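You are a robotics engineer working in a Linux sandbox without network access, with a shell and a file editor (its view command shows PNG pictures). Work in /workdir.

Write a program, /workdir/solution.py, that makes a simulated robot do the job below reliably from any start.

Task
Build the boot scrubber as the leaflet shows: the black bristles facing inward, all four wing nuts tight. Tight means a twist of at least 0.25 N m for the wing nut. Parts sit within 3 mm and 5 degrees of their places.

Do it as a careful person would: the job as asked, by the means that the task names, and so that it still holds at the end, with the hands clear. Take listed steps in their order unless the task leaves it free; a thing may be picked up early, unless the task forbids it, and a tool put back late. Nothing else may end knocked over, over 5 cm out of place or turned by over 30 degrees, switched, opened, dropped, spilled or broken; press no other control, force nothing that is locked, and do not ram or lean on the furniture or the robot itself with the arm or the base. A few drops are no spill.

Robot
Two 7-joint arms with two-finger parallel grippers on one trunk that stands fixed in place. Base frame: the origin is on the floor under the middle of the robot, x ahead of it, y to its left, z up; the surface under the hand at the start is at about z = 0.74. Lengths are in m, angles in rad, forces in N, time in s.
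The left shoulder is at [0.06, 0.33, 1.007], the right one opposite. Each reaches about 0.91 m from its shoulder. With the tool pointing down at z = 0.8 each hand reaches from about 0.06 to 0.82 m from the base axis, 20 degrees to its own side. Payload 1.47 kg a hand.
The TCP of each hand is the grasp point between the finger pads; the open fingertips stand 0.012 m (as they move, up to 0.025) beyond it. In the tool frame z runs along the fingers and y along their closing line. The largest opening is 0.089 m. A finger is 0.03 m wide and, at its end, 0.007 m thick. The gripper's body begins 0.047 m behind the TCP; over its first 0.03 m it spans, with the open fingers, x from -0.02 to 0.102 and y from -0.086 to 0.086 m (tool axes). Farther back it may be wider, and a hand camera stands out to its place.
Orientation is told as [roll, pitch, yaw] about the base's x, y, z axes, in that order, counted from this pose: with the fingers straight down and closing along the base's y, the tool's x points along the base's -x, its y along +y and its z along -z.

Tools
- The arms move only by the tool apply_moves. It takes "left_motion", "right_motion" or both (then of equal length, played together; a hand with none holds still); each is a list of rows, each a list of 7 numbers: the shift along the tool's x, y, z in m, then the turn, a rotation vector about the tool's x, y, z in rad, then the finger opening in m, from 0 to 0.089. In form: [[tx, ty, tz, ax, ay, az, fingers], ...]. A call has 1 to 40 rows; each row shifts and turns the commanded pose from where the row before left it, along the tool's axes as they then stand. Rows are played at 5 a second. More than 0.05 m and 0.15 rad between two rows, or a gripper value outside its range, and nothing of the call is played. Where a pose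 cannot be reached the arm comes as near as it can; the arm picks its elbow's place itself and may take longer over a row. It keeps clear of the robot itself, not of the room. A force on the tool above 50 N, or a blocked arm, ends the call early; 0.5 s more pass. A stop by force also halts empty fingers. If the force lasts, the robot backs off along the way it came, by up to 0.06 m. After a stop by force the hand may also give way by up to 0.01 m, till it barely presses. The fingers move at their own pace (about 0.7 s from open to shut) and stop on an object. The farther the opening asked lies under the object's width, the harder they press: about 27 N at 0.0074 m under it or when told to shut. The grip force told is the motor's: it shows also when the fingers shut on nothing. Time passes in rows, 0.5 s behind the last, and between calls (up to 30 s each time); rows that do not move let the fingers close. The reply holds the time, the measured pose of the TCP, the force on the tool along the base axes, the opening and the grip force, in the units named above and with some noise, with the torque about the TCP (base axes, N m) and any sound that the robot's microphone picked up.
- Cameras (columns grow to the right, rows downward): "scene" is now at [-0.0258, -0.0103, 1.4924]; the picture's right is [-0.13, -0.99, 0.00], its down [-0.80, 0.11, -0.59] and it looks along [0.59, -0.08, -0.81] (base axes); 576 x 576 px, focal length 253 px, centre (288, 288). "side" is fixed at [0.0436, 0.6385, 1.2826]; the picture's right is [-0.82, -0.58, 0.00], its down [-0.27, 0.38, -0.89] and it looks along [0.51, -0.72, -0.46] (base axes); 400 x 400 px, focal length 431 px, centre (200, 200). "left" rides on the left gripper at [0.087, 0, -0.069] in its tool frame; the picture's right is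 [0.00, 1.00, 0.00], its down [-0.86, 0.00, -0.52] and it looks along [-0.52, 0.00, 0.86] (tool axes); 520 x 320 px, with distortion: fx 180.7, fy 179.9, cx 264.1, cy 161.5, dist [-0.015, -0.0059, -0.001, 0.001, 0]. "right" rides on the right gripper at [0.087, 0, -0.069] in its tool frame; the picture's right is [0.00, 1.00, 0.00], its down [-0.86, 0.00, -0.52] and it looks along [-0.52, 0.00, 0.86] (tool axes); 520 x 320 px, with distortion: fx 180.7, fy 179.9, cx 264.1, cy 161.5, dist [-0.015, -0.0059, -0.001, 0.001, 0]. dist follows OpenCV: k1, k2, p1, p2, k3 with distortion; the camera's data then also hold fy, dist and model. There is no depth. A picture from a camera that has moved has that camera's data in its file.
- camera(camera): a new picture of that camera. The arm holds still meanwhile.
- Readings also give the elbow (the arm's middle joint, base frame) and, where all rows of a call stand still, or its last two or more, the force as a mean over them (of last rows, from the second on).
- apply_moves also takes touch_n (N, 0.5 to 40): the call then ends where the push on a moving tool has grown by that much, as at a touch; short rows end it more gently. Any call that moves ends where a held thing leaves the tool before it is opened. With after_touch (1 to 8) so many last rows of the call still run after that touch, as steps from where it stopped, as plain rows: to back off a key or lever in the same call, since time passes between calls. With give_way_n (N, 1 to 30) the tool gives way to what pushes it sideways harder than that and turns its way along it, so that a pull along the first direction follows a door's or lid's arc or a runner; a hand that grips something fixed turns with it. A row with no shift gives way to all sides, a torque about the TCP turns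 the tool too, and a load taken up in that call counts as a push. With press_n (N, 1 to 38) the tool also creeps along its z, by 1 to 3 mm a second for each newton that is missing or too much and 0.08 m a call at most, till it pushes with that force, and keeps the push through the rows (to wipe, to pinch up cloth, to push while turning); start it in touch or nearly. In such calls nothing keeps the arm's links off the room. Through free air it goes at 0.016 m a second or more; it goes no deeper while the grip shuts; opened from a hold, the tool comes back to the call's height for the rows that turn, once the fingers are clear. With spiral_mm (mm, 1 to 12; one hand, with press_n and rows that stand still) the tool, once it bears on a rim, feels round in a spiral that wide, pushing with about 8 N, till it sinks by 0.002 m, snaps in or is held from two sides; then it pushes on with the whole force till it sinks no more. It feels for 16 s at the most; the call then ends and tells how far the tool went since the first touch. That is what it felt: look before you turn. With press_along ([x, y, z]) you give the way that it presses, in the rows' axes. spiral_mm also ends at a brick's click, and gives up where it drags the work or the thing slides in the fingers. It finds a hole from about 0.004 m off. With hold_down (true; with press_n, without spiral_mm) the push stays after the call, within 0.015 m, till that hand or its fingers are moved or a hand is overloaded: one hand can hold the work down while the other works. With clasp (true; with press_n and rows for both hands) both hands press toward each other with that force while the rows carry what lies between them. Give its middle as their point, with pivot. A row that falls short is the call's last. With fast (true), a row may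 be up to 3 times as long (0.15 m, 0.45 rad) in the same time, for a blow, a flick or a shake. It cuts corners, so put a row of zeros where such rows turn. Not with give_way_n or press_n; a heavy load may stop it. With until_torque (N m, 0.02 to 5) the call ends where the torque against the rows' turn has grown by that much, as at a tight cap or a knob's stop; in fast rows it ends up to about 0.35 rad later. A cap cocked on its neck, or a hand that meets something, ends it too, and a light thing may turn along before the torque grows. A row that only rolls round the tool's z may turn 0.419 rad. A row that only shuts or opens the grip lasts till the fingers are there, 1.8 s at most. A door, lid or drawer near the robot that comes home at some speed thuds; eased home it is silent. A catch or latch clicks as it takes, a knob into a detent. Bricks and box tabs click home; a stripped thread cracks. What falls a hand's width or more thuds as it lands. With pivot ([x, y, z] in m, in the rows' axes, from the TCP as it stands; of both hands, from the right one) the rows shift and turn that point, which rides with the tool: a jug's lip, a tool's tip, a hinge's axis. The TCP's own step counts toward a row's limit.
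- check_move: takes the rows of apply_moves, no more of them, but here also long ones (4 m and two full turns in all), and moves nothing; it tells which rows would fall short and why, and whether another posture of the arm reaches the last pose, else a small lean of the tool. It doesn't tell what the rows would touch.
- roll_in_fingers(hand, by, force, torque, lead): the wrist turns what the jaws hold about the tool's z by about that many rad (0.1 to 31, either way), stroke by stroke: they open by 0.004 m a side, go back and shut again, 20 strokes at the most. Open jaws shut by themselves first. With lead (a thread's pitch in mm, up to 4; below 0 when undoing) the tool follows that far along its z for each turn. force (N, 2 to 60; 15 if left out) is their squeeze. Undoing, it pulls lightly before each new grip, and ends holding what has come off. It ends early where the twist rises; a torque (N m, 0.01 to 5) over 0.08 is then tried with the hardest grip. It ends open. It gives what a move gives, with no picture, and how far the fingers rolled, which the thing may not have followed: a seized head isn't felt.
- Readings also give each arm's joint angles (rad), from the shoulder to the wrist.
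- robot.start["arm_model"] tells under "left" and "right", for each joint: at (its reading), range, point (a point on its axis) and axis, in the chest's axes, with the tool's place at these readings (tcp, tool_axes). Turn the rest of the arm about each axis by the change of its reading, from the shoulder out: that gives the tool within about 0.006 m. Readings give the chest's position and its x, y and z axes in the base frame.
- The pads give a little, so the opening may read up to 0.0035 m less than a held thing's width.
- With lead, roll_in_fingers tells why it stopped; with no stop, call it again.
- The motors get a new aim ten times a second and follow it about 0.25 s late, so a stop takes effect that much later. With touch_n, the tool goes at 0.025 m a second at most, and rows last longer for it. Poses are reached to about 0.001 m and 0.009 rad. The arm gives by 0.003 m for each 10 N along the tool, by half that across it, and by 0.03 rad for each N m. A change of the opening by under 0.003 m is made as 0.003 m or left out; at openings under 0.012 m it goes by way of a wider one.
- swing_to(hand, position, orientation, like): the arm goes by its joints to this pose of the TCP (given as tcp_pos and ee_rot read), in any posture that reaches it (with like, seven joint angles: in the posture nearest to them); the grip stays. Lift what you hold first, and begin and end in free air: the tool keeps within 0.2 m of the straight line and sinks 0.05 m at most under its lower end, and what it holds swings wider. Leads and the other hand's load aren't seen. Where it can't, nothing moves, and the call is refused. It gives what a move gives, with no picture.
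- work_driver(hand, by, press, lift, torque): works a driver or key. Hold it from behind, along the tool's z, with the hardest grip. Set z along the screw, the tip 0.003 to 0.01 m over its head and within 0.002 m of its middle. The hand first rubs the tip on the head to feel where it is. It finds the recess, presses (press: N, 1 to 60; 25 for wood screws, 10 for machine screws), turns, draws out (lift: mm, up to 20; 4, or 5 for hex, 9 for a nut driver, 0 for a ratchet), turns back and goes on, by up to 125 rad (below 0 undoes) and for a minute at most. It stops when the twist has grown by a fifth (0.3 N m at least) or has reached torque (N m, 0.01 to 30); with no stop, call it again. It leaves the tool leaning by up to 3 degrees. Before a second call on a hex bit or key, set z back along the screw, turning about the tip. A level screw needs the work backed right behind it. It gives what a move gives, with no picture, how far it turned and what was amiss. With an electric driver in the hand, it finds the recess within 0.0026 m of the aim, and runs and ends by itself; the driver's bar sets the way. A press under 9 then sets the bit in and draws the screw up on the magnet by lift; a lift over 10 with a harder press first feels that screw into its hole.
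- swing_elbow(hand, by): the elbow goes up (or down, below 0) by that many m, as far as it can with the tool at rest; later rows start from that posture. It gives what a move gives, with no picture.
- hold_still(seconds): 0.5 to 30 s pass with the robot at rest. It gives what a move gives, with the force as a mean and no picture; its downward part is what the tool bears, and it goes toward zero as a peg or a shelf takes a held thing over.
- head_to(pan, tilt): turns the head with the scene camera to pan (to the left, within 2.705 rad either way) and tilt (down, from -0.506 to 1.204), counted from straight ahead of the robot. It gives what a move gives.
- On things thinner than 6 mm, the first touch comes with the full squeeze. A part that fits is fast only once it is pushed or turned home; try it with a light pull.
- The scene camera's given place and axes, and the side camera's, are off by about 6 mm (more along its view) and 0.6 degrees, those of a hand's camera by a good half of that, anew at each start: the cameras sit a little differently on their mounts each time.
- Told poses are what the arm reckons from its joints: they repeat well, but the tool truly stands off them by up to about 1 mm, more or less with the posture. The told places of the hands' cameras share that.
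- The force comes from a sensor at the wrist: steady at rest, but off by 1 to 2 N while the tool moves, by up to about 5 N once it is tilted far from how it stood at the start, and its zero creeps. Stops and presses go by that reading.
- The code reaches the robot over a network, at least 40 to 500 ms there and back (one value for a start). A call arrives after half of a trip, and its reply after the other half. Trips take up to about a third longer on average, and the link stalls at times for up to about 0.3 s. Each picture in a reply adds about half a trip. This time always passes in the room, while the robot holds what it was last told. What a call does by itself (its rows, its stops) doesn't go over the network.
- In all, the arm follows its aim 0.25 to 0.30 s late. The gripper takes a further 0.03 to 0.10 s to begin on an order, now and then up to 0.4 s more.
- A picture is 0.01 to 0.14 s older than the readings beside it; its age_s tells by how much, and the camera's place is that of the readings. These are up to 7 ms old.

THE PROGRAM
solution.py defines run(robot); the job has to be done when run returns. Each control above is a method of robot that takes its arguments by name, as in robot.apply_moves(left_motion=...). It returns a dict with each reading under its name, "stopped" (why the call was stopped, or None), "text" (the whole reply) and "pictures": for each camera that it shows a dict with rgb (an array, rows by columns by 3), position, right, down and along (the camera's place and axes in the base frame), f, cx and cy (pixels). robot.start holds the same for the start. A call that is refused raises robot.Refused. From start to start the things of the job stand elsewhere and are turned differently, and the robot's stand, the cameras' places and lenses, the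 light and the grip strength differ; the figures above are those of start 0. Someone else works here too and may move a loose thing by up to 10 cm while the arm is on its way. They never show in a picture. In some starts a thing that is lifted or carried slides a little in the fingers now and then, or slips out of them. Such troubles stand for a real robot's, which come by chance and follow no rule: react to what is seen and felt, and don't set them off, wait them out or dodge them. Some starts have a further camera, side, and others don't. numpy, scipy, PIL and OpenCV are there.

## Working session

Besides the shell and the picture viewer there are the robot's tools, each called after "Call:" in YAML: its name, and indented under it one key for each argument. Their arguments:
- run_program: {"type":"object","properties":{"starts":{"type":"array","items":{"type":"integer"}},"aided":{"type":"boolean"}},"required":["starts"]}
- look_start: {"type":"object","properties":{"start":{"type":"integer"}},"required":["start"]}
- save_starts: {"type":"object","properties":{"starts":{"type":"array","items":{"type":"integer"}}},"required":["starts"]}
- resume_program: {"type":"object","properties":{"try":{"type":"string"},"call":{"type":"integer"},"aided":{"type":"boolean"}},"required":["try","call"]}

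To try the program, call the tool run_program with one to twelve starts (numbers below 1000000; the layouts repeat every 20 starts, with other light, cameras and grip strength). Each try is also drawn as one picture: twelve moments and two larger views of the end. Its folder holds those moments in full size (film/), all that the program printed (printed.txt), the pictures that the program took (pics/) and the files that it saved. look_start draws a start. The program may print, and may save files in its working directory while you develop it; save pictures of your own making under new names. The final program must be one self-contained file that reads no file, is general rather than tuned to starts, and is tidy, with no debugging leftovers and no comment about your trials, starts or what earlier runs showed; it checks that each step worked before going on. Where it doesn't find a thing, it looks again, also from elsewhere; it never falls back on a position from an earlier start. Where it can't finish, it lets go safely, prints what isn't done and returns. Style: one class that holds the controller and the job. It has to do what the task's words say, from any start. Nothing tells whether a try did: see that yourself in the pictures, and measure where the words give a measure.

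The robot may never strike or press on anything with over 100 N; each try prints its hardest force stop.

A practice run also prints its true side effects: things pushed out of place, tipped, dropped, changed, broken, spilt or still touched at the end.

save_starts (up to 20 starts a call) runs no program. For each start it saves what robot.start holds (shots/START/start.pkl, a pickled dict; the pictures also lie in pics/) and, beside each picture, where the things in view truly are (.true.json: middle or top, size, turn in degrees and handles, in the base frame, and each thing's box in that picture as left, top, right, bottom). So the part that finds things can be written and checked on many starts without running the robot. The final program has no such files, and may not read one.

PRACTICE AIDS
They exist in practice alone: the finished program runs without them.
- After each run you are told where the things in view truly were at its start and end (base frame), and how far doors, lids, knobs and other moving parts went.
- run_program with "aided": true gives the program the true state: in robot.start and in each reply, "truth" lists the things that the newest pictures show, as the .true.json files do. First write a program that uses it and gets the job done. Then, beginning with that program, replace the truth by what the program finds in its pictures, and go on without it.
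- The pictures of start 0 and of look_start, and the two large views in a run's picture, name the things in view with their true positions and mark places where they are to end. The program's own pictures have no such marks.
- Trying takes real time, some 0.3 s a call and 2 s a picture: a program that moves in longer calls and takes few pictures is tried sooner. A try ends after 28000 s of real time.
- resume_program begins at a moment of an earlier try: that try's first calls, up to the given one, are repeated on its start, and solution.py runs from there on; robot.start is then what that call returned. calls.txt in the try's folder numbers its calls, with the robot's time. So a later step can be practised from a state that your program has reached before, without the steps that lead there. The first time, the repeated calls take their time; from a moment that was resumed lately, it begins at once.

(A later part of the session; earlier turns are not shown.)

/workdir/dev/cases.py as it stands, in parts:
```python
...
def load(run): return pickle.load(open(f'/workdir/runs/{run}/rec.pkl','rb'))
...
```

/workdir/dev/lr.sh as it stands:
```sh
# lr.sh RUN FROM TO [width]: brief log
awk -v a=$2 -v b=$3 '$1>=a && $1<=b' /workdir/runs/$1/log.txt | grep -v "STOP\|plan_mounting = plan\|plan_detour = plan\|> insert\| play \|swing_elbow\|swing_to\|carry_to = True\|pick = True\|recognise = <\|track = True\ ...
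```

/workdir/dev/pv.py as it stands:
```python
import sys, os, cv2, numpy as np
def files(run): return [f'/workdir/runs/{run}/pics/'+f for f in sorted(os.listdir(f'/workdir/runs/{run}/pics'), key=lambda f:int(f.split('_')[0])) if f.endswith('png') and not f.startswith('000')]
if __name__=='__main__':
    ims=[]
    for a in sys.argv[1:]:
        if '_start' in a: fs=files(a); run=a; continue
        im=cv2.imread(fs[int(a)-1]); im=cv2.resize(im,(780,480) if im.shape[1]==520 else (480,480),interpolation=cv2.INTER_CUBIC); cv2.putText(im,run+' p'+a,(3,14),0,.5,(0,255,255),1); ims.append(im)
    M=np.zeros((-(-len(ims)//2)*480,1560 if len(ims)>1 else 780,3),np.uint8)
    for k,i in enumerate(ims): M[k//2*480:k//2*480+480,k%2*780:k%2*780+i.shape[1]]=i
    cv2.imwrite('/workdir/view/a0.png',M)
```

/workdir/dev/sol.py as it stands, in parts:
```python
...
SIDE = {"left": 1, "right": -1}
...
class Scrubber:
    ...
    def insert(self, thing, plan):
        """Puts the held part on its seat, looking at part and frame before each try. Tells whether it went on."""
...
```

Call:
run_program:
  starts: [41,46,50,51,55,58]
  aided: true

```text
start 41: the program ran to its end; ended at 1298 s after 746 calls; force stops 0; side effects: none; picture: runs/017_start41/film.png
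truly, at the start (base frame, m): scrubber frame middle [0.516, -0.056, 0.794], turned -12.0 degrees; sole brush middle [0.617, 0.173, 0.761], turned 117.0 degrees; side brush middle [0.467, 0.322, 0.76], turned 108.0 degrees; sole brush middle [0.591, -0.245, 0.761], turned -91.0 degrees; side brush middle [0.522, -0.352, 0.76], turned -91.0 degrees; mud bar middle [0.322, 0.187, 0.766], turned -89.0 degrees; wing nut middle [0.31, -0.023, 0.751], turned 127.0 degrees; wing nut middle [0.318, -0.157, 0.751], turned -102.0 degrees; wing nut middle [0.383, -0.519, 0.751], turned 151.0 degrees; wing nut middle [0.521, -0.439, 0.751], turned 178.0 degrees; peg board middle [0.349, -0.355, 0.748], turned -90.0 degrees; slotted rest middle [0.322, 0.187, 0.748], turned -89.0 degrees
truly, at the end (base frame, m): scrubber frame middle [0.515, -0.057, 0.794], turned -11.0 degrees; sole brush middle [0.487, -0.039, 0.773], turned 169.0 degrees; side brush middle [0.607, -0.063, 0.812], turned 169.0 degrees; sole brush middle [0.548, -0.051, 0.773], turned -11.0 degrees; side brush middle [0.429, -0.026, 0.812], turned -12.0 degrees; mud bar middle [0.495, -0.153, 0.774], turned 169.0 degrees; wing nut middle [0.427, 0.04, 0.843], turned 116.0 degrees; wing nut middle [0.402, -0.088, 0.843], turned -125.0 degrees; wing nut middle [0.608, -0.129, 0.843], turned 175.0 degrees; wing nut middle [0.633, -0.001, 0.843], turned -155.0 degrees; peg board middle [0.349, -0.355, 0.748], turned -90.0 degrees; slotted rest middle [0.322, 0.187, 0.748], turned -89.0 degrees
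The boot scrubber is built.

start 46: the program ran to its end; ended at 1417 s after 683 calls; force stops 0; side effects: none; picture: runs/017_start46/film.png
truly, at the start (base frame, m): scrubber frame middle [0.561, 0.03, 0.794], turned -90.0 degrees; sole brush middle [0.614, 0.236, 0.761], turned -107.0 degrees; side brush middle [0.647, 0.352, 0.76], turned 78.0 degrees; sole brush middle [0.599, -0.196, 0.761], turned 93.0 degrees; side brush middle [0.688, -0.343, 0.76], turned -22.0 degrees; mud bar middle [0.447, 0.312, 0.766], turned -94.0 degrees; wing nut middle [0.393, -0.093, 0.751], turned 125.0 degrees; wing nut middle [0.419, -0.366, 0.754], turned 24.0 degrees; wing nut middle [0.543, -0.266, 0.751], turned 45.0 degrees; wing nut middle [0.573, -0.469, 0.751], turned -5.0 degrees; peg board middle [0.437, -0.264, 0.748], turned -80.0 degrees; slotted rest middle [0.447, 0.312, 0.748], turned -94.0 degrees
truly, at the end (base frame, m): scrubber frame middle [0.561, 0.03, 0.794], turned -90.0 degrees; sole brush middle [0.575, 0.062, 0.773], turned -90.0 degrees; side brush middle [0.574, 0.121, 0.812], turned -90.0 degrees; sole brush middle [0.574, -0.001, 0.773], turned 90.0 degrees; side brush middle [0.575, -0.061, 0.812], turned 90.0 degrees; mud bar middle [0.464, 0.031, 0.774], turned -90.0 degrees; wing nut middle [0.509, 0.135, 0.843], turned 120.0 degrees; wing nut middle [0.639, -0.075, 0.843], turned 0.0 degrees; wing nut middle [0.509, -0.075, 0.843], turned 38.0 degrees; wing nut middle [0.639, 0.135, 0.843], turned 12.0 degrees; slotted rest middle [0.448, 0.312, 0.748], turned -94.0 degrees; peg board middle [0.437, -0.264, 0.748], turned -80.0 degrees
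The boot scrubber is built.

start 50: the program ran to its end; ended at 1321 s after 707 calls; force stops 0; side effects: none; picture: runs/017_start50/film.png
truly, at the start (base frame, m): scrubber frame middle [0.394, 0.133, 0.794], turned -89.0 degrees; sole brush middle [0.451, 0.328, 0.761], turned -94.0 degrees; side brush middle [0.502, 0.421, 0.76], turned -92.0 degrees; sole brush middle [0.438, -0.057, 0.761], turned -89.0 degrees; side brush middle [0.405, -0.264, 0.76], turned -2.0 degrees; mud bar middle [0.304, 0.443, 0.766], turned -89.0 degrees; wing nut middle [0.253, 0.022, 0.751], turned 86.0 degrees; wing nut middle [0.347, -0.185, 0.749], turned -90.0 degrees; wing nut middle [0.259, -0.184, 0.751], turned -164.0 degrees; wing nut middle [0.52, -0.28, 0.751], turned 94.0 degrees; peg board middle [0.305, -0.2, 0.748], turned -89.0 degrees; slotted rest middle [0.304, 0.443, 0.748], turned -89.0 degrees; scrubber leaflet middle [0.678, 0.027, 0.873], turned -95.0 degrees
truly, at the end (base frame, m): scrubber frame middle [0.394, 0.133, 0.794], turned -89.0 degrees; sole brush middle [0.407, 0.164, 0.773], turned -89.0 degrees; side brush middle [0.406, 0.225, 0.812], turned -89.0 degrees; sole brush middle [0.408, 0.102, 0.773], turned -89.0 degrees; side brush middle [0.409, 0.042, 0.812], turned 91.0 degrees; mud bar middle [0.297, 0.132, 0.774], turned -90.0 degrees; wing nut middle [0.343, 0.028, 0.843], turned 68.0 degrees; wing nut middle [0.471, 0.239, 0.843], turned -117.0 degrees; wing nut middle [0.341, 0.238, 0.843], turned -147.0 degrees; wing nut middle [0.473, 0.029, 0.843], turned 97.0 degrees; slotted rest middle [0.303, 0.443, 0.748], turned -89.0 degrees; peg board middle [0.305, -0.2, 0.748], turned -89.0 degrees
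The boot scrubber is built.

start 51: the program ran to its end; ended at 1490 s after 659 calls; force stops 0; side effects: none; picture: runs/017_start51/film.png
truly, at the start (base frame, m): scrubber frame middle [0.639, 0.086, 0.794], turned 88.0 degrees; sole brush middle [0.612, 0.497, 0.761], turned 83.0 degrees; side brush middle [0.626, 0.294, 0.76], turned -101.0 degrees; sole brush middle [0.67, -0.192, 0.761], turned -76.0 degrees; side brush middle [0.626, -0.323, 0.76], turned 110.0 degrees; mud bar middle [0.467, 0.265, 0.766], turned -72.0 degrees; wing nut middle [0.44, 0.038, 0.751], turned 19.0 degrees; wing nut middle [0.531, -0.122, 0.751], turned 67.0 degrees; wing nut middle [0.401, -0.13, 0.749], turned -95.0 degrees; wing nut middle [0.405, -0.021, 0.751], turned -27.0 degrees; slotted rest middle [0.467, 0.265, 0.748], turned -72.0 degrees; peg board middle [0.447, -0.203, 0.748], turned -92.0 degrees
truly, at the end (base frame, m): scrubber frame middle [0.639, 0.086, 0.794], turned 88.0 degrees; sole brush middle [0.628, 0.117, 0.773], turned 88.0 degrees; side brush middle [0.63, 0.177, 0.812], turned -92.0 degrees; sole brush middle [0.626, 0.055, 0.773], turned -92.0 degrees; side brush middle [0.624, -0.005, 0.812], turned 88.0 degrees; mud bar middle [0.736, 0.082, 0.774], turned -92.0 degrees; wing nut middle [0.565, 0.193, 0.843], turned -1.0 degrees; wing nut middle [0.558, -0.016, 0.843], turned 63.0 degrees; wing nut middle [0.688, -0.021, 0.843], turned 28.0 degrees; wing nut middle [0.695, 0.189, 0.843], turned -30.0 degrees; slotted rest middle [0.467, 0.265, 0.748], turned -72.0 degrees
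The boot scrubber is built.

start 55: the program ran to its end; ended at 1268 s after 680 calls; force stops 0; side effects: none; picture: runs/017_start55/film.png
truly, at the start (base frame, m): scrubber frame middle [0.546, 0.071, 0.794], turned -93.0 degrees; sole brush middle [0.624, 0.303, 0.761], turned -82.0 degrees; side brush middle [0.551, 0.394, 0.76], turned -97.0 degrees; sole brush middle [0.596, -0.144, 0.761], turned -73.0 degrees; side brush middle [0.607, -0.305, 0.76], turned -147.0 degrees; mud bar middle [0.394, 0.325, 0.766], turned -103.0 degrees; wing nut middle [0.389, 0.131, 0.751], turned 134.0 degrees; wing nut middle [0.48, -0.383, 0.751], turned -101.0 degrees; wing nut middle [0.458, -0.219, 0.748], turned 93.0 degrees; wing nut middle [0.336, -0.226, 0.751], turned 91.0 degrees; peg board middle [0.407, -0.203, 0.748], turned -95.0 degrees; slotted rest middle [0.394, 0.325, 0.748], turned -103.0 degrees
truly, at the end (base frame, m): scrubber frame middle [0.546, 0.071, 0.794], turned -93.0 degrees; sole brush middle [0.561, 0.102, 0.773], turned -94.0 degrees; side brush middle [0.564, 0.161, 0.812], turned -94.0 degrees; sole brush middle [0.557, 0.04, 0.773], turned -93.0 degrees; side brush middle [0.554, -0.021, 0.812], turned 87.0 degrees; mud bar middle [0.449, 0.078, 0.774], turned -94.0 degrees; wing nut middle [0.5, 0.179, 0.843], turned 118.0 degrees; wing nut middle [0.618, -0.038, 0.843], turned -92.0 degrees; wing nut middle [0.63, 0.172, 0.843], turned -176.0 degrees; wing nut middle [0.488, -0.03, 0.843], turned 90.0 degrees; slotted rest middle [0.393, 0.325, 0.748], turned -102.0 degrees; peg board middle [0.407, -0.203, 0.748], turned -95.0 degrees
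The boot scrubber is built.

start 58: the program ran to its end; ended at 1996 s after 1142 calls; force stops 1, the hardest at 50 N; side effects: none; picture: runs/017_start58/film.png
truly, at the start (base frame, m): scrubber frame middle [0.544, 0.041, 0.794], turned -90.0 degrees; sole brush middle [0.661, 0.253, 0.761], turned -106.0 degrees; side brush middle [0.76, 0.395, 0.76], turned -62.0 degrees; sole brush middle [0.591, -0.162, 0.761], turned -92.0 degrees; side brush middle [0.589, -0.271, 0.76], turned -89.0 degrees; mud bar middle [0.437, 0.268, 0.766], turned -103.0 degrees; wing nut middle [0.403, -0.08, 0.751], turned 90.0 degrees; wing nut middle [0.505, -0.405, 0.751], turned -83.0 degrees; wing nut middle [0.638, -0.38, 0.751], turned -63.0 degrees; wing nut middle [0.447, -0.411, 0.751], turned 17.0 degrees; slotted rest middle [0.437, 0.268, 0.748], turned -103.0 degrees; peg board middle [0.449, -0.255, 0.748], turned -90.0 degrees
truly, at the end (base frame, m): scrubber frame middle [0.544, 0.04, 0.794], turned -90.0 degrees; sole brush middle [0.557, 0.071, 0.773], turned -90.0 degrees; side brush middle [0.557, 0.132, 0.812], turned -90.0 degrees; sole brush middle [0.557, 0.009, 0.773], turned -90.0 degrees; side brush middle [0.557, -0.051, 0.812], turned 90.0 degrees; mud bar middle [0.447, 0.04, 0.774], turned -90.0 degrees; wing nut middle [0.492, -0.065, 0.843], turned 62.0 degrees; wing nut middle [0.622, -0.065, 0.843], turned -81.0 degrees; wing nut middle [0.622, 0.145, 0.843], turned 26.0 degrees; wing nut middle [0.492, 0.145, 0.843], turned 70.0 degrees; slotted rest middle [0.448, 0.265, 0.748], turned -108.0 degrees; peg board middle [0.449, -0.255, 0.748], turned -90.0 degrees
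The boot scrubber is built.
```

```bash
cd /workdir; for s in 41 46 50 51 55 58; do echo "== $s: swing_elbow $(grep -c swing_elbow runs/017_start$s/log.txt) swing_to $(grep -c swing_to runs/017_start$s/log.txt) picks $(grep -c '> pick' runs/017_start$s/log.txt) CHECK $(grep -c CHECK runs/017_start$s/log.txt)"; grep "ARM\|REFUSED\|SOUND" runs/017_start$s/log.txt | cut -c1-200 | head -8; done; cat > dev/el.py <<'E'
import sys,glob,os; sys.path.insert(0,'/workdir/dev')
from cases import *
for run in sorted(glob.glob(f'/workdir/runs/{sys.argv[1]}_start*')):
    run=os.path.basename(run); st,rec,cs=load(run); o=run
    for h in SIDE:
        E=np.array([r[h+'_elbow'] for n,k,r in rec if isinstance(r,dict) and h+'_elbow' in r]); J=np.array([r[h+'_joint angles'] for n,k,r in rec if isinstance(r,dict) and h+'_elbow' in r])
        o+=f' {h[0]}: |y|max {abs(E[:,1]).max():.2f} zmin {E[:,2].min():.2f} j1 {J[:,0].min():.1f}..{J[:,0].max():.1f} j6min {J[:,5].min():.2f}'
    print(o)
E
python dev/el.py 017; grep -n "STOP" runs/017_start58/log.txt | grep -v "changed by as much\|torque" | cut -c1-250
```

```text
== 41: swing_elbow 7 swing_to 12 picks 10 CHECK 2
 385 p 70    721     ARM left hand out of reach, approached as far as the arm can row 5 (row 5: joint 7 at its end (1 is at the shoulder); short by 0.0 m and 0.157 rad)
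 386 p 70    723     ARM left hand out of reach, approached as far as the arm can row 5 (row 5: joint 7 at its end (1 is at the shoulder); short by 0.0 m and 0.052 rad)
 391 p 70    730     ARM left hand out of reach, approached as far as the arm can row 3 (row 3: joint 7 at its end (1 is at the shoulder); short by 0.0 m and 0.262 rad)
 392 p 70    732     ARM left hand out of reach, approached as far as the arm can row 7 (row 7: joint 7 at its end (1 is at the shoulder); short by 0.0 m and 0.052 rad)
 397 p 70    738     ARM left hand out of reach, approached as far as the arm can row 3 (row 3: joint 7 at its end (1 is at the shoulder); short by 0.0 m and 0.367 rad)
 398 p 70    740     ARM left hand out of reach, approached as far as the arm can row 7 (row 7: joint 7 at its end (1 is at the shoulder); short by 0.0 m and 0.052 rad)
 403 p 70    746     ARM left hand out of reach, approached as far as the arm can row 3 (row 3: joint 7 at its end (1 is at the shoulder); short by 0.0 m and 0.401 rad)
 404 p 70    748     ARM left hand out of reach, approached as far as the arm can row 7 (row 7: joint 7 at its end (1 is at the shoulder); short by 0.0 m and 0.052 rad)
== 46: swing_elbow 1 swing_to 14 picks 11 CHECK 0
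== 50: swing_elbow 12 swing_to 15 picks 13 CHECK 0
== 51: swing_elbow 4 swing_to 10 picks 11 CHECK 0
== 55: swing_elbow 6 swing_to 11 picks 11 CHECK 0
 376 p 68    728     ARM right hand out of reach, approached as far as the arm can row 2 (row 2: joint 7 at its end (1 is at the shoulder); short by 0.004 m and 0.07 rad)
 377 p 68    729     ARM right hand out of reach, approached as far as the arm can row 1 (row 1: joint 7 at its end (1 is at the shoulder); short by 0.004 m and 0.07 rad)
 378 p 68    730     ARM right hand out of reach, approached as far as the arm can row 1 (row 1: joint 7 at its end (1 is at the shoulder); short by 0.004 m and 0.087 rad)
 379 p 68    730     ARM right hand out of reach, approached as far as the arm can row 1 (row 1: joint 7 at its end (1 is at the shoulder); short by 0.005 m and 0.105 rad)
 380 p 68    731     ARM right hand out of reach, approached as far as the arm can row 1 (row 1: joint 7 at its end (1 is at the shoulder); short by 0.007 m and 0.14 rad)
 381 p 68    732     ARM right hand out of reach, approached as far as the arm can row 1 (row 1: joint 7 at its end (1 is at the shoulder); short by 0.005 m and 0.122 rad)
 382 p 68    733     ARM right hand out of reach, approached as far as the arm can row 1 (row 1: joint 7 at its end (1 is at the shoulder); short by 0.007 m and 0.14 rad)
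 383 p 68    734     ARM right hand out of reach, approached as far as the arm can row 1 (row 1: joint 7 at its end (1 is at the shoulder); short by 0.006 m and 0.122 rad)
== 58: swing_elbow 7 swing_to 14 picks 39 CHECK 3
1112 p210   1955     ARM left hand out of reach, approached as far as the arm can row 1 (row 1: joint 7 at its end (1 is at the shoulder); short by 0.0 m and 0.052 rad)
1113 p210   1958     ARM left hand out of reach, approached as far as the arm can row 8 (row 8: joint 7 at its end (1 is at the shoulder); short by 0.0 m and 0.052 rad)
1122 p211   1970     ARM left hand out of reach, approached as far as the arm can row 6 (row 6: joint 7 at its end (1 is at the shoulder); short by 0.003 m and 0.087 rad)
1123 p211   1970     ARM left hand out of reach, approached as far as the arm can row 1 (row 1: joint 7 at its end (1 is at the shoulder); short by 0.003 m and 0.122 rad)
1124 p211   1971     ARM left hand out of reach, approached as far as the arm can row 1 (row 1: joint 7 at its end (1 is at the shoulder); short by 0.003 m and 0.122 rad)
1125 p211   1972     ARM left hand out of reach, approached as far as the arm can row 1 (row 1: joint 7 at its end (1 is at the shoulder); short by 0.003 m and 0.122 rad)
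1126 p211   1973     ARM left hand out of reach, approached as far as the arm can row 1 (row 1: joint 7 at its end (1 is at the shoulder); short by 0.003 m and 0.122 rad)
1127 p211   1974     ARM left hand out of reach, approached as far as the arm can row 1 (row 1: joint 7 at its end (1 is at the shoulder); short by 0.003 m and 0.122 rad)
017_start41 l: |y|max 0.39 zmin 0.95 j1 -0.6..1.9 j6min 0.45 r: |y|max 0.50 zmin 1.13 j1 -2.9..1.3 j6min 0.38
017_start46 l: |y|max 0.40 zmin 1.13 j1 -0.7..1.1 j6min 0.50 r: |y|max 0.44 zmin 1.07 j1 -0.8..1.3 j6min 0.07
017_start50 l: |y|max 0.54 zmin 1.14 j1 -2.5..1.5 j6min 0.44 r: |y|max 0.46 zmin 1.21 j1 -2.3..0.9 j6min 0.44
017_start51 l: |y|max 0.44 zmin 1.10 j1 -2.7..1.4 j6min 0.44 r: |y|max 0.41 zmin 1.10 j1 -0.6..1.1 j6min 0.45
017_start55 l: |y|max 0.41 zmin 1.06 j1 -2.6..1.0 j6min 0.46 r: |y|max 0.61 zmin 0.96 j1 -1.4..0.8 j6min 0.39
017_start58 l: |y|max 0.38 zmin 1.02 j1 -2.6..0.8 j6min 0.27 r: |y|max 0.51 zmin 1.07 j1 -1.1..1.0 j6min 0.46
175: 187 p 54    373     STOP stopped in row 5 (left hand): the held thing left the tool; the commanded pose is now the measured one {}
421: 570 p101   1057     STOP stopped in row 8 (right hand): the held thing left the tool; the commanded pose is now the measured one {}
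438: 594 p109   1105     STOP stopped in row 23 (right hand): the held thing left the tool; the commanded pose is now the measured one {}
689: 900 p180   1606    STOP stopped in row 3 (left hand): the force on the tool passed its limit at 50 N (the readings are from after the stop); the commanded pose is now the mea {'touch_n': 6}
826:1104 p210   1944     STOP stopped in row 1 (left hand): the held thing left the tool; the commanded pose is now the measured one {}
```

```bash
cd /workdir; sh dev/lr.sh 017_start58 30 1200 | grep -v "CHECK\|seat_of\|mount = \|lower =" | cut -c1-190 | head -230
```

```text
 32 p 12 77 > mount SO
 36 p 14 89 inspect SO<.590 -.162 .739 y177 t0> ERR[-0 0. -0.4] tt0
 37 p 14 89 PICK plan(right c0 seat0 ax1 w0.044 op0.068 gc0 <.590 -.162 .784 y-2 t180> tw3 -> <.557 .009 .796 y-0 t179> tw3.7)
 44 p 16 101 mh SO<.591 -.162 .758 y178 t0> hold<.000 .000 -.045 y-0 t0> ERR[ 0 0 -1.3] tt0
 46 p 17 105 mh SO<.557 .010 .805 y179 t0> hold<.000 .000 -.045 y-0 t0> ERR[ 0 0 -0.8] tt1
 48 p 18 108 mh SO<.556 .009 .777 y179 t0> hold<.001 .000 -.045 y-0 t0> ERR[ 0 0 -1.2] tt1
 50 p 18 115 insert SO<.557 .010 .752 y179 t0> hold<.001 .000 -.045 y-0 t0>
 56 p 20 124 inspect SO<.557 .010 .752 y179 t0> ERR[ 0 0 -0. ] tt0
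 56 p 20 124 > mount SO
 62 p 22 140 inspect SO<.661 .252 .739 y-16 t0> ERR[ 0. -0 -0.3] tt0
 63 p 22 140 PICK plan(left c1 seat1 ax1 w0.044 op0.068 gc0 <.661 .252 .784 y-16 t180> tw3 -> <.557 .072 .796 y-0 t179> tw3.6)
 70 p 24 150 mh SO<.661 .253 .759 y-16 t0> hold<.000 -.000 -.044 y180 t0> ERR[ 0 -0. -0.9] tt0
 72 p 25 155 mh SO<.556 .072 .805 y-0 t0> hold<.000 -.000 -.045 y-180 t0> ERR[-0 0 -0.4] tt0
 74 p 26 158 mh SO<.557 .072 .778 y0 t0> hold<.000 -.000 -.044 y-180 t0> ERR[ 0 0 -0.4] tt1
 76 p 26 165 insert SO<.557 .071 .752 y-0 t0> hold<.000 -.000 -.044 y-180 t0>
 82 p 28 174 inspect SO<.557 .072 .752 y-0 t4> ERR[ 0 -0 0. ] tt0
 82 p 28 174 > mount B
 90 p 31 191 inspect B<.437 .267 .742 y76 t0> ERR[ 0. -0 -0.6] tt0
 98 p 31 191 PICK plan(left c1 seat0 ax1 w0.006 op0.032 gc0 <.437 .267 .793 y76 t180> tw4 -> <.446 .041 .802 y89 t179> tw5.3)
 105 p 33 206 mh B<.435 .264 .762 y76 t0> hold<.000 -.000 -.050 y179 t0> ERR[-1 -3 -0.8] tt0
 107 p 34 210 mh B<.446 .040 .835 y89 t0> hold<.000 .000 -.050 y179 t0> ERR[ 0 -3 -1.1] tt0
 109 p 35 213 mh B<.446 .041 .808 y90 t0> hold<.000 -.000 -.050 y179 t0> ERR[-0 -3. -1.5] tt0
 115 p 36 230 mh B<.445 .040 .783 y90 t0> hold<.000 -.000 -.050 y-179 t0> ERR[-0 -3 -0.9] tt1
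 119 p 36 242 insert B<.446 .040 .775 y89 t0> hold<.000 -.000 -.050 y-179 t0>
 125 p 38 250 inspect B<.424 .044 .769 y90 t31> ERR[-11 -2 0.9] tt12
 130 p 38 250 PICK plan(left c2 seat0 ax1 w0.006 op0.032 gc0 <.454 .034 .821 y91 t149> tw5 -> <.446 .042 .812 y89 t177> tw5.3)
 137 p 40 264 mh B<.424 .044 .787 y90 t31> hold<-.000 -.002 -.061 y-179 t2> ERR[-10. -3 2.5] tt13
 138 p 40 267 carry_to = False B<.443 .039 .740 y89 t0>
 138 p 40 267 insert = False B<.443 .039 .740 y89 t0>
 142 p 42 273 inspect B<.446 .032 .750 y89 t0> ERR[-0 -8 -0.6] tt0
 142 p 42 273 > mount SI
 148 p 44 290 inspect SI<.588 -.256 .739 y-179 t0> ERR[-0. 0 -0.4] tt0
 149 p 44 290 PICK plan(right c0 seat0 ax1 w0.056 op0.082 gc0 <.589 -.270 .767 y0 t180> tw3 -> <.556 -.050 .819 y179 t179> tw0.5)
 156 p 46 302 mh SI<.588 -.257 .759 y-179 t0> hold<.000 -.014 -.027 y-0 t0> ERR[ 0 0. -0.3] tt0
 159 p 47 313 mh SI<.555 -.065 .881 y-0 t0> hold<-.000 -.014 -.027 y0 t0> ERR[-0 0 0.4] tt0
 161 p 48 315 mh SI<.556 -.064 .853 y-0 t0> hold<.000 -.013 -.027 y0 t0> ERR[ 0 -0 0.2] tt0
 164 p 48 331 insert SI<.557 -.064 .792 y-0 t0> hold<.000 -.013 -.027 y0 t0>
 170 p 50 341 inspect SI<.557 -.064 .791 y-0 t0> ERR[ 0 -0 -0.4] tt0
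 170 p 50 341 > mount SI
 176 p 52 356 inspect SI<.753 .407 .739 y-152 t0> ERR[-0 -0 -0.4] tt0
 177 p 52 356 PICK plan(left c1 seat1 ax1 w0.056 op0.082 gc0 <.759 .394 .767 y27 t180> tw3 -> <.557 .131 .819 y-0 t179> tw3.5)
 186 p 54 371 mh SI<.753 .407 .759 y-152 t0> hold<-.000 -.014 -.027 y0 t0> ERR[ 0 -0 -0.8] tt0
 187 p 54 373 carry_to = False SI<.753 .407 .870 y-152 t0> hold<-.000 -.014 -.027 y0 t0>
 187 p 54 373 insert = False SI<.753 .407 .870 y-152 t0> hold<-.000 -.014 -.027 y0 t0>
 188 p 54 375 carry_to = False SI<.753 .406 .740 y-152 t0>
 188 p 54 375 set_down = None SI<.753 .406 .740 y-152 t0>
 192 p 56 381 inspect SI<.753 .405 .739 y-153 t0> ERR[-0 -0 -0.8] tt0
 193 p 56 381 PICK plan(left c1 seat1 ax1 w0.056 op0.082 gc0 <.759 .392 .766 y26 t180> tw3 -> <.557 .131 .819 y-0 t179> tw3.5)
 200 p 58 394 mh SI<.754 .406 .760 y-153 t0> hold<-.000 -.014 -.028 y0 t0> ERR[ 0 0 -0.1] tt0
 202 p 59 401 mh SI<.556 .145 .881 y-179 t0> hold<-.000 -.014 -.027 y0 t0> ERR[ 0. -0 -0.1] tt0
 204 p 60 404 mh SI<.558 .145 .854 y179 t0> hold<-.000 -.014 -.027 y0 t0> ERR[-0. -0 0. ] tt0
 207 p 60 419 insert SI<.557 .146 .791 y179 t0> hold<-.000 -.014 -.027 y0 t0>
 213 p 62 429 inspect SI<.557 .146 .791 y179 t0> ERR[-0 0 -0.6] tt0
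 213 p 62 429 > mount N
 219 p 64 444 inspect N<.403 -.080 .740 y-89 t0> ERR[ 0 0. -0.4] tt0
 220 p 64 444 PICK plan(right c0 seat0 ax0 w0.041 op0.055 gc0 <.403 -.080 .767 y-179 t180> tw0 -> <.491 -.064 .867 y179 t179> tw0.6)
 227 p 66 458 mh N<.403 -.080 .760 y-88 t0> hold<-.000 -.000 -.027 y-90 t0> ERR[0 0. 0.2] tt1
 229 p 67 463 mh N<.491 -.065 .880 y-90 t0> hold<-.000 -.000 -.028 y-90 t0> ERR[ 0 -0 0.3] tt0
 231 p 68 465 mh N<.491 -.063 .853 y-90 t0> hold<-.000 -.000 -.027 y-90 t0> ERR[-0 0 0.1] tt0
 233 p 68 471 insert N<.491 -.064 .840 y-90 t0> hold<-.000 -.000 -.027 y-90 t0>
 239 p 70 480 inspect N<.491 -.064 .840 y-90 t0> ERR[ 0 -0. 0.6] tt0
 239 p 70 480 > tighten right N<.491 -.064 .840 y-90 t0>
 323 p 70 621 tighten = .670 N<.491 -.063 .832 y-120 t0>
 327 p 72 627 inspect N<.491 -.063 .832 y-118 t0> ERR[ 0 0 -0.4] tt0
 327 p 72 627 fasten N<.491 -.063 .832 y-118 t0>
 327 p 72 627 > mount N
 333 p 74 641 recognise = None N<.454 .251 .740 y-104 t0>
 337 p 76 649 recognise = None N<.454 .251 .740 y-104 t0>
 337 p 76 649 inspect = False N<.454 .251 .740 y-104 t0> ERR[-37. 315 -92.5] tt0
 343 p 78 666 inspect N<.505 -.405 .740 y-82 t0> ERR[ 0 -0 -0.2] tt0
 344 p 78 666 PICK plan(right c0 seat2 ax0 w0.041 op0.055 gc0 <.505 -.405 .768 y7 t180> tw2 -> <.621 -.063 .867 y29 t179> tw3.1)
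 351 p 80 676 mh N<.505 -.405 .760 y-82 t0> hold<-.000 .000 -.027 y90 t0> ERR[ 0 0 -0.3] tt0
 353 p 81 682 mh N<.621 -.063 .884 y-60 t0> hold<-.000 -.000 -.025 y90 t0> ERR[0 0 0.3] tt1
 355 p 82 685 mh N<.621 -.064 .853 y-59 t0> hold<-.000 -.000 -.025 y90 t0> ERR[0 0 0.4] tt0
 357 p 82 690 insert N<.621 -.064 .840 y-60 t0> hold<-.000 -.000 -.025 y90 t0>
 363 p 84 700 inspect N<.621 -.064 .839 y-60 t0> ERR[0 0 0.3] tt0
 363 p 84 700 > tighten right N<.621 -.064 .839 y-60 t0>
 442 p 84 832 tighten = .550 N<.621 -.065 .832 y-83 t0>
 446 p 86 838 inspect N<.621 -.064 .832 y-81 t0> ERR[0 0 0.2] tt0
 446 p 86 838 fasten N<.621 -.064 .832 y-81 t0>
 446 p 86 838 > mount N
 450 p 88 848 inspect N<.447 -.411 .740 y-163 t0> ERR[ 0 -0. -0.4] tt0
 451 p 88 848 PICK plan(right c1 seat1 ax0 w0.041 op0.055 gc0 <.447 -.411 .767 y-73 t180> tw4 -> <.492 .145 .867 y-0 t179> tw4.0)
 458 p 90 862 mh N<.448 -.411 .761 y-163 t0> hold<-.000 .000 -.027 y90 t0> ERR[ 0. -0 0.6] tt0
 460 p 91 870 mh N<.494 .145 .879 y-90 t0> hold<-.000 -.000 -.027 y90 t0> ERR[ 0 0 -0.2] tt0
 462 p 92 872 mh N<.492 .146 .854 y-90 t0> hold<-.000 -.000 -.027 y90 t0> ERR[0 0 0.6] tt0
 464 p 92 877 insert N<.492 .146 .839 y-90 t0> hold<-.000 -.000 -.027 y90 t0>
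 470 p 94 887 inspect N<.492 .146 .840 y-90 t0> ERR[0 0 0.7] tt0
 470 p 94 887 > tighten right N<.492 .146 .840 y-90 t0>
 549 p 94 1020 tighten = .570 N<.492 .145 .831 y-113 t0>
 553 p 96 1026 inspect N<.492 .146 .832 y-111 t0> ERR[ 0 0. -0.1] tt0
 553 p 96 1026 fasten N<.492 .146 .832 y-111 t0>
 553 p 96 1026 > mount N
 557 p 97 1033 plan_mounting = None N<.638 -.379 .740 y-64 t0>
 557 p 97 1033 plan_mounting = None N<.711 -.072 .740 y-56 t0>
 561 p 99 1044 inspect N<.637 -.380 .740 y-63 t1> ERR[-0. -0 -0.4] tt0
 561 p 99 1044 plan_mounting = None N<.637 -.380 .740 y-63 t1>
 562 p 99 1044 PICK plan(right c3 seatNone ax0 w0.041 op0.055 gc0 <.638 -.380 .767 y26 t179> tw2 -> <.425 .224 .767 y90 t178> tw2.6)
 569 p101 1054 mh N<.637 -.380 .760 y-64 t1> hold<.000 -.000 -.027 y90 t1> ERR[ 1. -0. 0.5] tt0
 570 p101 1057 carry_to = False N<.636 -.373 .740 y-63 t1>
 570 p101 1057 set_down = None N<.636 -.373 .740 y-63 t1>
 574 p103 1063 recognise = None N<.636 -.373 .740 y-63 t1>
 582 p107 1078 inspect N<.682 -.467 .760 y113 t179> ERR[ 0 0 -0.7] tt180
 582 p107 1078 plan_mounting = None N<.682 -.467 .760 y113 t179>
 585 p107 1078 PICK plan(right c11 seatNone ax0 w0.041 op0.055 gc0 <.688 -.464 .764 y23 t179> tw2 -> <.675 -.471 .766 y-90 t140> tw4.7)
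 593 p109 1098 mh N<.681 -.467 .781 y112 t178> hold<.007 .000 -.004 y-90 t179> ERR[-0 -0 -0.4] tt180
 594 p109 1105 carry_to = False N<.676 -.465 .740 y32 t152>
 594 p109 1105 set_down = None N<.676 -.465 .740 y32 t152>
 598 p111 1112 recognise = None N<.676 -.465 .740 y32 t152>
 606 p115 1126 inspect N<.614 -.403 .747 y176 t90> ERR[ 0 0 -1.3] tt90
 606 p115 1126 plan_mounting = None N<.614 -.403 .747 y176 t90>
 609 p115 1126 PICK plan(right c3 seatNone ax0 w0.041 op0.055 gc0 <.615 -.385 .765 y86 t168> tw1 -> <.613 -.410 .764 y35 t115> tw1.9)
 617 p117 1140 mh N<.614 -.404 .768 y176 t91> hold<.014 -.000 -.022 y-92 t79> ERR[-0 0 -0.6] tt90
 622 p117 1156 set_down = None N<.622 -.400 .742 y120 t14>
 626 p119 1165 inspect N<.623 -.400 .740 y-59 t0> ERR[ 0 -0 -0.4] tt0
 626 p119 1165 plan_mounting = None N<.623 -.400 .740 y-59 t0>
 627 p119 1165 PICK plan(right c3 seatNone ax0 w0.041 op0.055 gc0 <.623 -.400 .767 y30 t180> tw2 -> <.475 .250 .767 y90 t180> tw2.5)
 634 p121 1177 mh N<.622 -.400 .760 y-59 t0> hold<.000 -.000 -.028 y90 t0> ERR[ 0 -0 0.7] tt0
 640 p121 1194 set_down = None N<.475 .250 .752 y0 t0>
 644 p123 1201 inspect N<.479 .249 .740 y-168 t0> ERR[ 0 -0 -0.4] tt0
 647 p123 1210 PICK plan(left c0 seat3 ax0 w0.041 op0.055 gc0 <.479 .249 .767 y101 t180> tw5 -> <.622 .145 .867 y89 t179> tw5.0)
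 654 p124 1226 pick = False N<.479 .249 .740 y-168 t0>
 658 p126 1232 inspect N<.479 .250 .740 y11 t0> ERR[ 0 -0. -0.4] tt0
 662 p126 1232 PICK plan(left c1 seat3 ax0 w0.041 op0.055 gc0 <.479 .250 .770 y101 t180> tw5 -> <.622 .145 .870 y89 t179> tw5.0)
 667 p127 1243 pick = False N<.478 .250 .740 y11 t0>
 671 p129 1249 inspect N<.479 .249 .740 y-168 t0> ERR[ 0. -0 -0.4] tt0
 674 p129 1249 PICK plan(left c1 seat3 ax0 w0.041 op0.055 gc0 <.478 .252 .769 y101 t168> tw5 -> <.622 .148 .869 y89 t168> tw4.9)
 680 p130 1261 pick = False N<.479 .249 .740 y-169 t0>
 684 p132 1267 inspect N<.479 .249 .740 y-169 t0> ERR[-0. -0 -0.6] tt0
 686 p132 1267 PICK plan(left c1 seat3 ax0 w0.041 op0.055 gc0 <.479 .246 .769 y100 t168> tw5 -> <.622 .142 .869 y89 t168> tw5.1)
 693 p133 1280 pick = False N<.478 .249 .739 y-168 t0>
 697 p135 1286 inspect N<.479 .249 .740 y-168 t0> ERR[ 0 -0 -0.4] tt0
 699 p135 1286 PICK plan(left c1 seat3 ax0 w0.041 op0.055 gc1 <.479 .249 .773 y101 t180> tw5 -> <.622 .145 .873 y89 t179> tw5.0)
 708 p136 1301 pick = False N<.479 .250 .740 y-169 t0>
 712 p138 1308 inspect N<.490 .225 .740 y-78 t0> ERR[-0 -0. -0.5] tt0
 714 p138 1308 PICK plan(left c3 seat3 ax0 w0.041 op0.055 gc1 <.489 .230 .773 y11 t169> tw3 -> <.622 .145 .867 y-0 t179> tw3.5)
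 721 p140 1318 mh N<.491 .225 .761 y-78 t10> hold<.000 -.001 -.032 y90 t0> ERR[0 0 0.6] tt0
 723 p141 1324 mh = False N<.621 .144 .880 y-90 t0> hold<.000 -.001 -.032 y90 t0> ERR[-0 0 0.3] tt10
 723 p141 1324 insert = False N<.621 .144 .880 y-90 t0> hold<.000 -.001 -.032 y90 t0>
 728 p141 1339 set_down = None N<.492 .225 .740 y-78 t10>
 732 p143 1346 inspect N<.491 .226 .740 y-78 t0> ERR[-0 -0 0.3] tt0
 734 p143 1346 PICK plan(left c3 seat3 ax0 w0.041 op0.055 gc1 <.490 .232 .774 y11 t169> tw3 -> <.622 .145 .867 y-0 t179> tw3.5)
 742 p145 1360 mh N<.492 .227 .761 y-79 t10> hold<-.000 -.001 -.033 y90 t0> ERR[1. 0 1. ] tt1
 744 p146 1366 mh N<.622 .144 .880 y-90 t0> hold<-.000 -.001 -.032 y90 t0> ERR[ 1 -0 0.8] tt12
 746 p147 1370 mh N<.622 .147 .853 y-90 t0> hold<-.000 -.001 -.032 y90 t0> ERR[ 1 -0 0.9] tt12
 752 p148 1383 mh = False N<.622 .145 .857 y-90 t0> hold<-.000 -.001 -.032 y90 t0> ERR[ 1 -0 1.1] tt12
 752 p148 1383 insert = False N<.622 .145 .857 y-90 t0> hold<-.000 -.001 -.032 y90 t0>
 757 p148 1398 set_down = None N<.492 .228 .741 y-79 t10>
 761 p150 1404 inspect N<.490 .229 .741 y-80 t0> ERR[ 0 -0 0.9] tt0
 764 p150 1404 PICK plan(left c2 seat3 ax0 w0.041 op0.055 gc1 <.490 .235 .774 y9 t169> tw3 -> <.622 .145 .867 y-0 t179> tw3.5)
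 772 p152 1418 mh N<.491 .230 .762 y-81 t10> hold<.000 -.000 -.033 y90 t0> ERR[1 0 1.3] tt0
 774 p153 1424 mh = False N<.622 .145 .880 y-90 t0> hold<.000 -.000 -.033 y90 t0> ERR[1 0 1.3] tt11
 774 p153 1424 insert = False N<.622 .145 .880 y-90 t0> hold<.000 -.000 -.033 y90 t0>
 779 p153 1439 set_down = None N<.491 .230 .742 y-81 t10>
 783 p155 1445 inspect N<.490 .231 .740 y98 t0> ERR[ 0 -0 0.4] tt0
 786 p155 1445 PICK plan(left c2 seat3 ax0 w0.041 op0.055 gc1 <.489 .236 .774 y8 t169> tw3 -> <.622 .145 .867 y-0 t179> tw3.5)
 791 p156 1456 pick = False N<.490 .231 .741 y98 t0>
 795 p158 1463 inspect N<.489 .232 .740 y98 t0> ERR[-0 0. -0.4] tt0
 797 p158 1463 PICK plan(left c2 seat3 ax0 w0.041 op0.048 gc0 <.489 .232 .767 y8 t180> tw3 -> <.622 .145 .867 y-0 t180> tw3.5)
 805 p159 1477 pick = False N<.490 .231 .740 y98 t0>
 809 p161 1484 inspect N<.489 .235 .739 y95 t0> ERR[-0 -0 -0.7] tt0
 810 p161 1484 PICK plan(left c2 seat3 ax0 w0.041 op0.055 gc0 <.489 .235 .767 y5 t180> tw3 -> <.622 .145 .867 y-0 t179> tw3.5)
 817 p162 1496 pick = False N<.489 .235 .739 y95 t0>
 821 p164 1502 inspect N<.489 .235 .740 y95 t0> ERR[-0 -0 -0.2] tt0
 824 p164 1502 PICK plan(left c2 seat3 ax0 w0.041 op0.055 gc1 <.489 .240 .773 y5 t169> tw3 -> <.622 .145 .867 y-0 t179> tw3.5)
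 829 p165 1512 pick = False N<.489 .235 .740 y95 t0>
 833 p167 1518 inspect N<.489 .235 .740 y96 t0> ERR[-0 -0 -0.4] tt0
 835 p167 1518 PICK plan(left c2 seat3 ax0 w0.041 op0.055 gc0 <.489 .235 .767 y-173 t180> tw0 -> <.622 .145 .867 y-150 t179> tw0.8)
 842 p168 1534 pick = False N<.489 .235 .740 y94 t0>
 846 p170 1542 inspect N<.489 .235 .740 y-84 t0> ERR[-0 -0 -0.5] tt0
 852 p170 1542 PICK plan(left c2 seat3 ax0 w0.041 op0.055 gc2 <.488 .240 .776 y5 t169> tw3 -> <.622 .145 .870 y-0 t179> tw3.5)
 857 p171 1552 pick = False N<.490 .235 .740 y-84 t0>
 861 p173 1559 inspect N<.489 .235 .740 y-84 t0> ERR[-0 -0 -0.1] tt0
 867 p173 1559 PICK plan(left c3 seat3 ax0 w0.041 op0.055 gc1 <.493 .241 .775 y6 t164> tw3 -> <.625 .145 .869 y-0 t168> tw3.4)
 873 p174 1571 pick = False N<.490 .235 .740 y-85 t0>
 877 p176 1578 inspect N<.489 .235 .739 y96 t0> ERR[-0 -0 -0.6] tt0
 882 p176 1578 PICK plan(left c3 seat3 ax0 w0.041 op0.055 gc1 <.484 .240 .775 y6 t164> tw3 -> <.619 .145 .869 y-0 t168> tw3.5)
 887 p177 1588 pick = False N<.490 .235 .740 y95 t0>
 891 p179 1595 inspect N<.489 .235 .739 y95 t0> ERR[-0 -0 -0.6] tt0
 894 p179 1595 PICK plan(left c3 seat3 ax0 w0.041 op0.055 gc0 <.489 .235 .770 y5 t180> tw3 -> <.622 .145 .870 y-0 t180> tw3.5)
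 901 p180 1608 pick = False N<.489 .235 .740 y95 t0>
 905 p182 1615 inspect N<.490 .236 .741 y94 t0> ERR[ 1. -0 1. ] tt0
 907 p182 1615 PICK plan(left c3 seat3 ax0 w0.041 op0.055 gc0 <.487 .236 .771 y4 t168> tw3 -> <.619 .145 .869 y-0 t168> tw3.5)
 912 p183 1626 pick = False N<.490 .237 .741 y93 t0>
 916 p185 1632 inspect N<.489 .236 .741 y93 t0> ERR[ 1. -0 0.6] tt0
 920 p185 1632 PICK plan(left c3 seat3 ax0 w0.041 op0.055 gc0 <.493 .236 .771 y3 t168> tw3 -> <.625 .145 .869 y-0 t168> tw3.4)
 926 p186 1645 pick = False N<.490 .237 .741 y93 t0>
 930 p188 1651 inspect N<.489 .236 .740 y94 t0> ERR[ 0 -0 0.2] tt0
 932 p188 1651 PICK plan(left c3 seat3 ax0 w0.041 op0.055 gc0 <.489 .236 .768 y4 t180> tw3 -> <.622 .145 .867 y-0 t179> tw3.5)
 938 p189 1663 pick = False N<.489 .237 .740 y93 t0>
 942 p191 1669 inspect N<.489 .236 .740 y93 t0> ERR[ 0 -0 -0.2] tt0
 948 p191 1669 PICK plan(left c3 seat3 ax0 w0.041 op0.055 gc2 <.489 .242 .779 y3 t169> tw3 -> <.622 .145 .873 y-0 t179> tw3.5)
 959 p192 1688 pick = False N<.489 .237 .740 y93 t0>
 963 p194 1694 inspect N<.492 .211 .740 y92 t0> ERR[-0 -0. -0.6] tt0
 964 p194 1694 PICK plan(left c6 seat3 ax0 w0.041 op0.048 gc2 <.501 .216 .775 y2 t155> tw3 -> <.628 .149 .870 y29 t157> tw3.9)
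 969 p195 1706 pick = False N<.492 .211 .740 y92 t0>
 973 p197 1714 inspect N<.492 .210 .740 y92 t0> ERR[-0 -0 0.2] tt0
 975 p197 1714 PICK plan(left c6 seat3 ax0 w0.041 op0.048 gc2 <.487 .215 .778 y2 t164> tw3 -> <.618 .145 .872 y-0 t168> tw3.5)
 982 p198 1730 pick = False N<.493 .211 .741 y91 t0>
 986 p200 1737 inspect N<.493 .198 .742 y-87 t0> ERR[ 0 -1 2.1] tt0
 986 p200 1737 plan_mounting = None N<.493 .198 .742 y-87 t0>
 987 p200 1737 PICK plan(left c2 seatNone ax1 w0.018 op0.032 gc0 <.493 .201 .773 y92 t168> tw4 -> <.501 .252 .771 y60 t168> tw4.3)
 995 p202 1757 mh N<.493 .201 .760 y-87 t0> hold<-.003 .000 -.033 y0 t11> ERR[ 0 1. -0.1] tt0
1000 p202 1770 set_down = None N<.501 .249 .740 y-120 t0>
1004 p204 1777 inspect N<.500 .247 .739 y-119 t0> ERR[-0. -0 -0.7] tt0
1006 p204 1777 PICK plan(left c1 seat3 ax0 w0.041 op0.055 gc0 <.497 .249 .769 y-29 t168> tw2 -> <.620 .147 .869 y-30 t168> tw2.9)
1013 p206 1786 mh N<.499 .248 .760 y-119 t0> hold<.002 -.000 -.029 y90 t11> ERR[-0. -0 0.5] tt0
1015 p207 1792 mh N<.622 .146 .881 y-120 t0> hold<.002 -.000 -.029 y90 t11> ERR[ 0 -0 0.7] tt0
1017 p208 1795 mh N<.621 .144 .854 y-120 t0> hold<.002 .000 -.029 y90 t11> ERR[-0 -0 0.7] tt0
1019 p208 1799 insert N<.621 .144 .840 y-120 t0> hold<.002 .000 -.029 y90 t11>
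1025 p210 1809 inspect N<.621 .144 .839 y-118 t0> ERR[-0 -0 0.3] tt0
1025 p210 1809 > tighten left N<.621 .144 .839 y-118 t0>
1112 p210 1955 ARM left hand out of reach, approached as far as the arm can row 1 (row 1: joint 7 at its end (1 is at the shoulder); short by 0 m and 0.052 rad)
1113 p210 1958 ARM left hand out of reach, approached as far as the arm can row 8 (row 8: joint 7 at its end (1 is at the shoulder); short by 0 m and 0.052 rad)
1118 p210 1964 tighten = .700 N<.621 .144 .831 y24 t0>
1122 p211 1970 ARM left hand out of reach, approached as far as the arm can row 6 (row 6: joint 7 at its end (1 is at the shoulder); short by 0.003 m and 0.087 rad)
1123 p211 1970 ARM left hand out of reach, approached as far as the arm can row 1 (row 1: joint 7 at its end (1 is at the shoulder); short by 0.003 m and 0.122 rad)
1124 p211 1971 ARM left hand out of reach, approached as far as the arm can row 1 (row 1: joint 7 at its end (1 is at the shoulder); short by 0.003 m and 0.122 rad)
1125 p211 1972 ARM left hand out of reach, approached as far as the arm can row 1 (row 1: joint 7 at its end (1 is at the shoulder); short by 0.003 m and 0.122 rad)
1126 p211 1973 ARM left hand out of reach, approached as far as the arm can row 1 (row 1: joint 7 at its end (1 is at the shoulder); short by 0.003 m and 0.122 rad)
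1127 p211 1974 ARM left hand out of reach, approached as far as the arm can row 1 (row 1: joint 7 at its end (1 is at the shoulder); short by 0.003 m and 0.122 rad)
1128 p211 1975 ARM left hand out of reach, approached as far as the arm can row 1 (row 1: joint 7 at its end (1 is at the shoulder); short by 0.004 m and 0.14 rad)
1129 p211 1976 ARM left hand out of reach, approached as far as the arm can row 1 (row 1: joint 7 at its end (1 is at the shoulder); short by 0.004 m and 0.14 rad)
1130 p211 1977 ARM left hand out of reach, approached as far as the arm can row 1 (row 1: joint 7 at its end (1 is at the shoulder); short by 0.004 m and 0.14 rad)
1131 p211 1978 ARM left hand out of reach, approached as far as the arm can row 1 (row 1: joint 7 at its end (1 is at the shoulder); short by 0.004 m and 0.14 rad)
1132 p211 1978 ARM left hand out of reach, approached as far as the arm can row 1 (row 1: joint 7 at its end (1 is at the shoulder); short by 0.004 m and 0.14 rad)
1133 p211 1979 ARM left hand out of reach, approached as far as the arm can row 1 (row 1: joint 7 at its end (1 is at the shoulder); short by 0.004 m and 0.14 rad)
1134 p211 1980 ARM left hand out of reach, approached as far as the arm can row 1 (row 1: joint 7 at its end (1 is at the shoulder); short by 0.004 m and 0.14 rad)
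1135 p211 1981 ARM left hand out of reach, approached as far as the arm can row 1 (row 1: joint 7 at its end (1 is at the shoulder); short by 0.004 m and 0.14 rad)
1136 p211 1982 ARM left hand out of reach, approached as far as the arm can row 1 (row 1: joint 7 at its end (1 is at the shoulder); short by 0.004 m and 0.14 rad)
```

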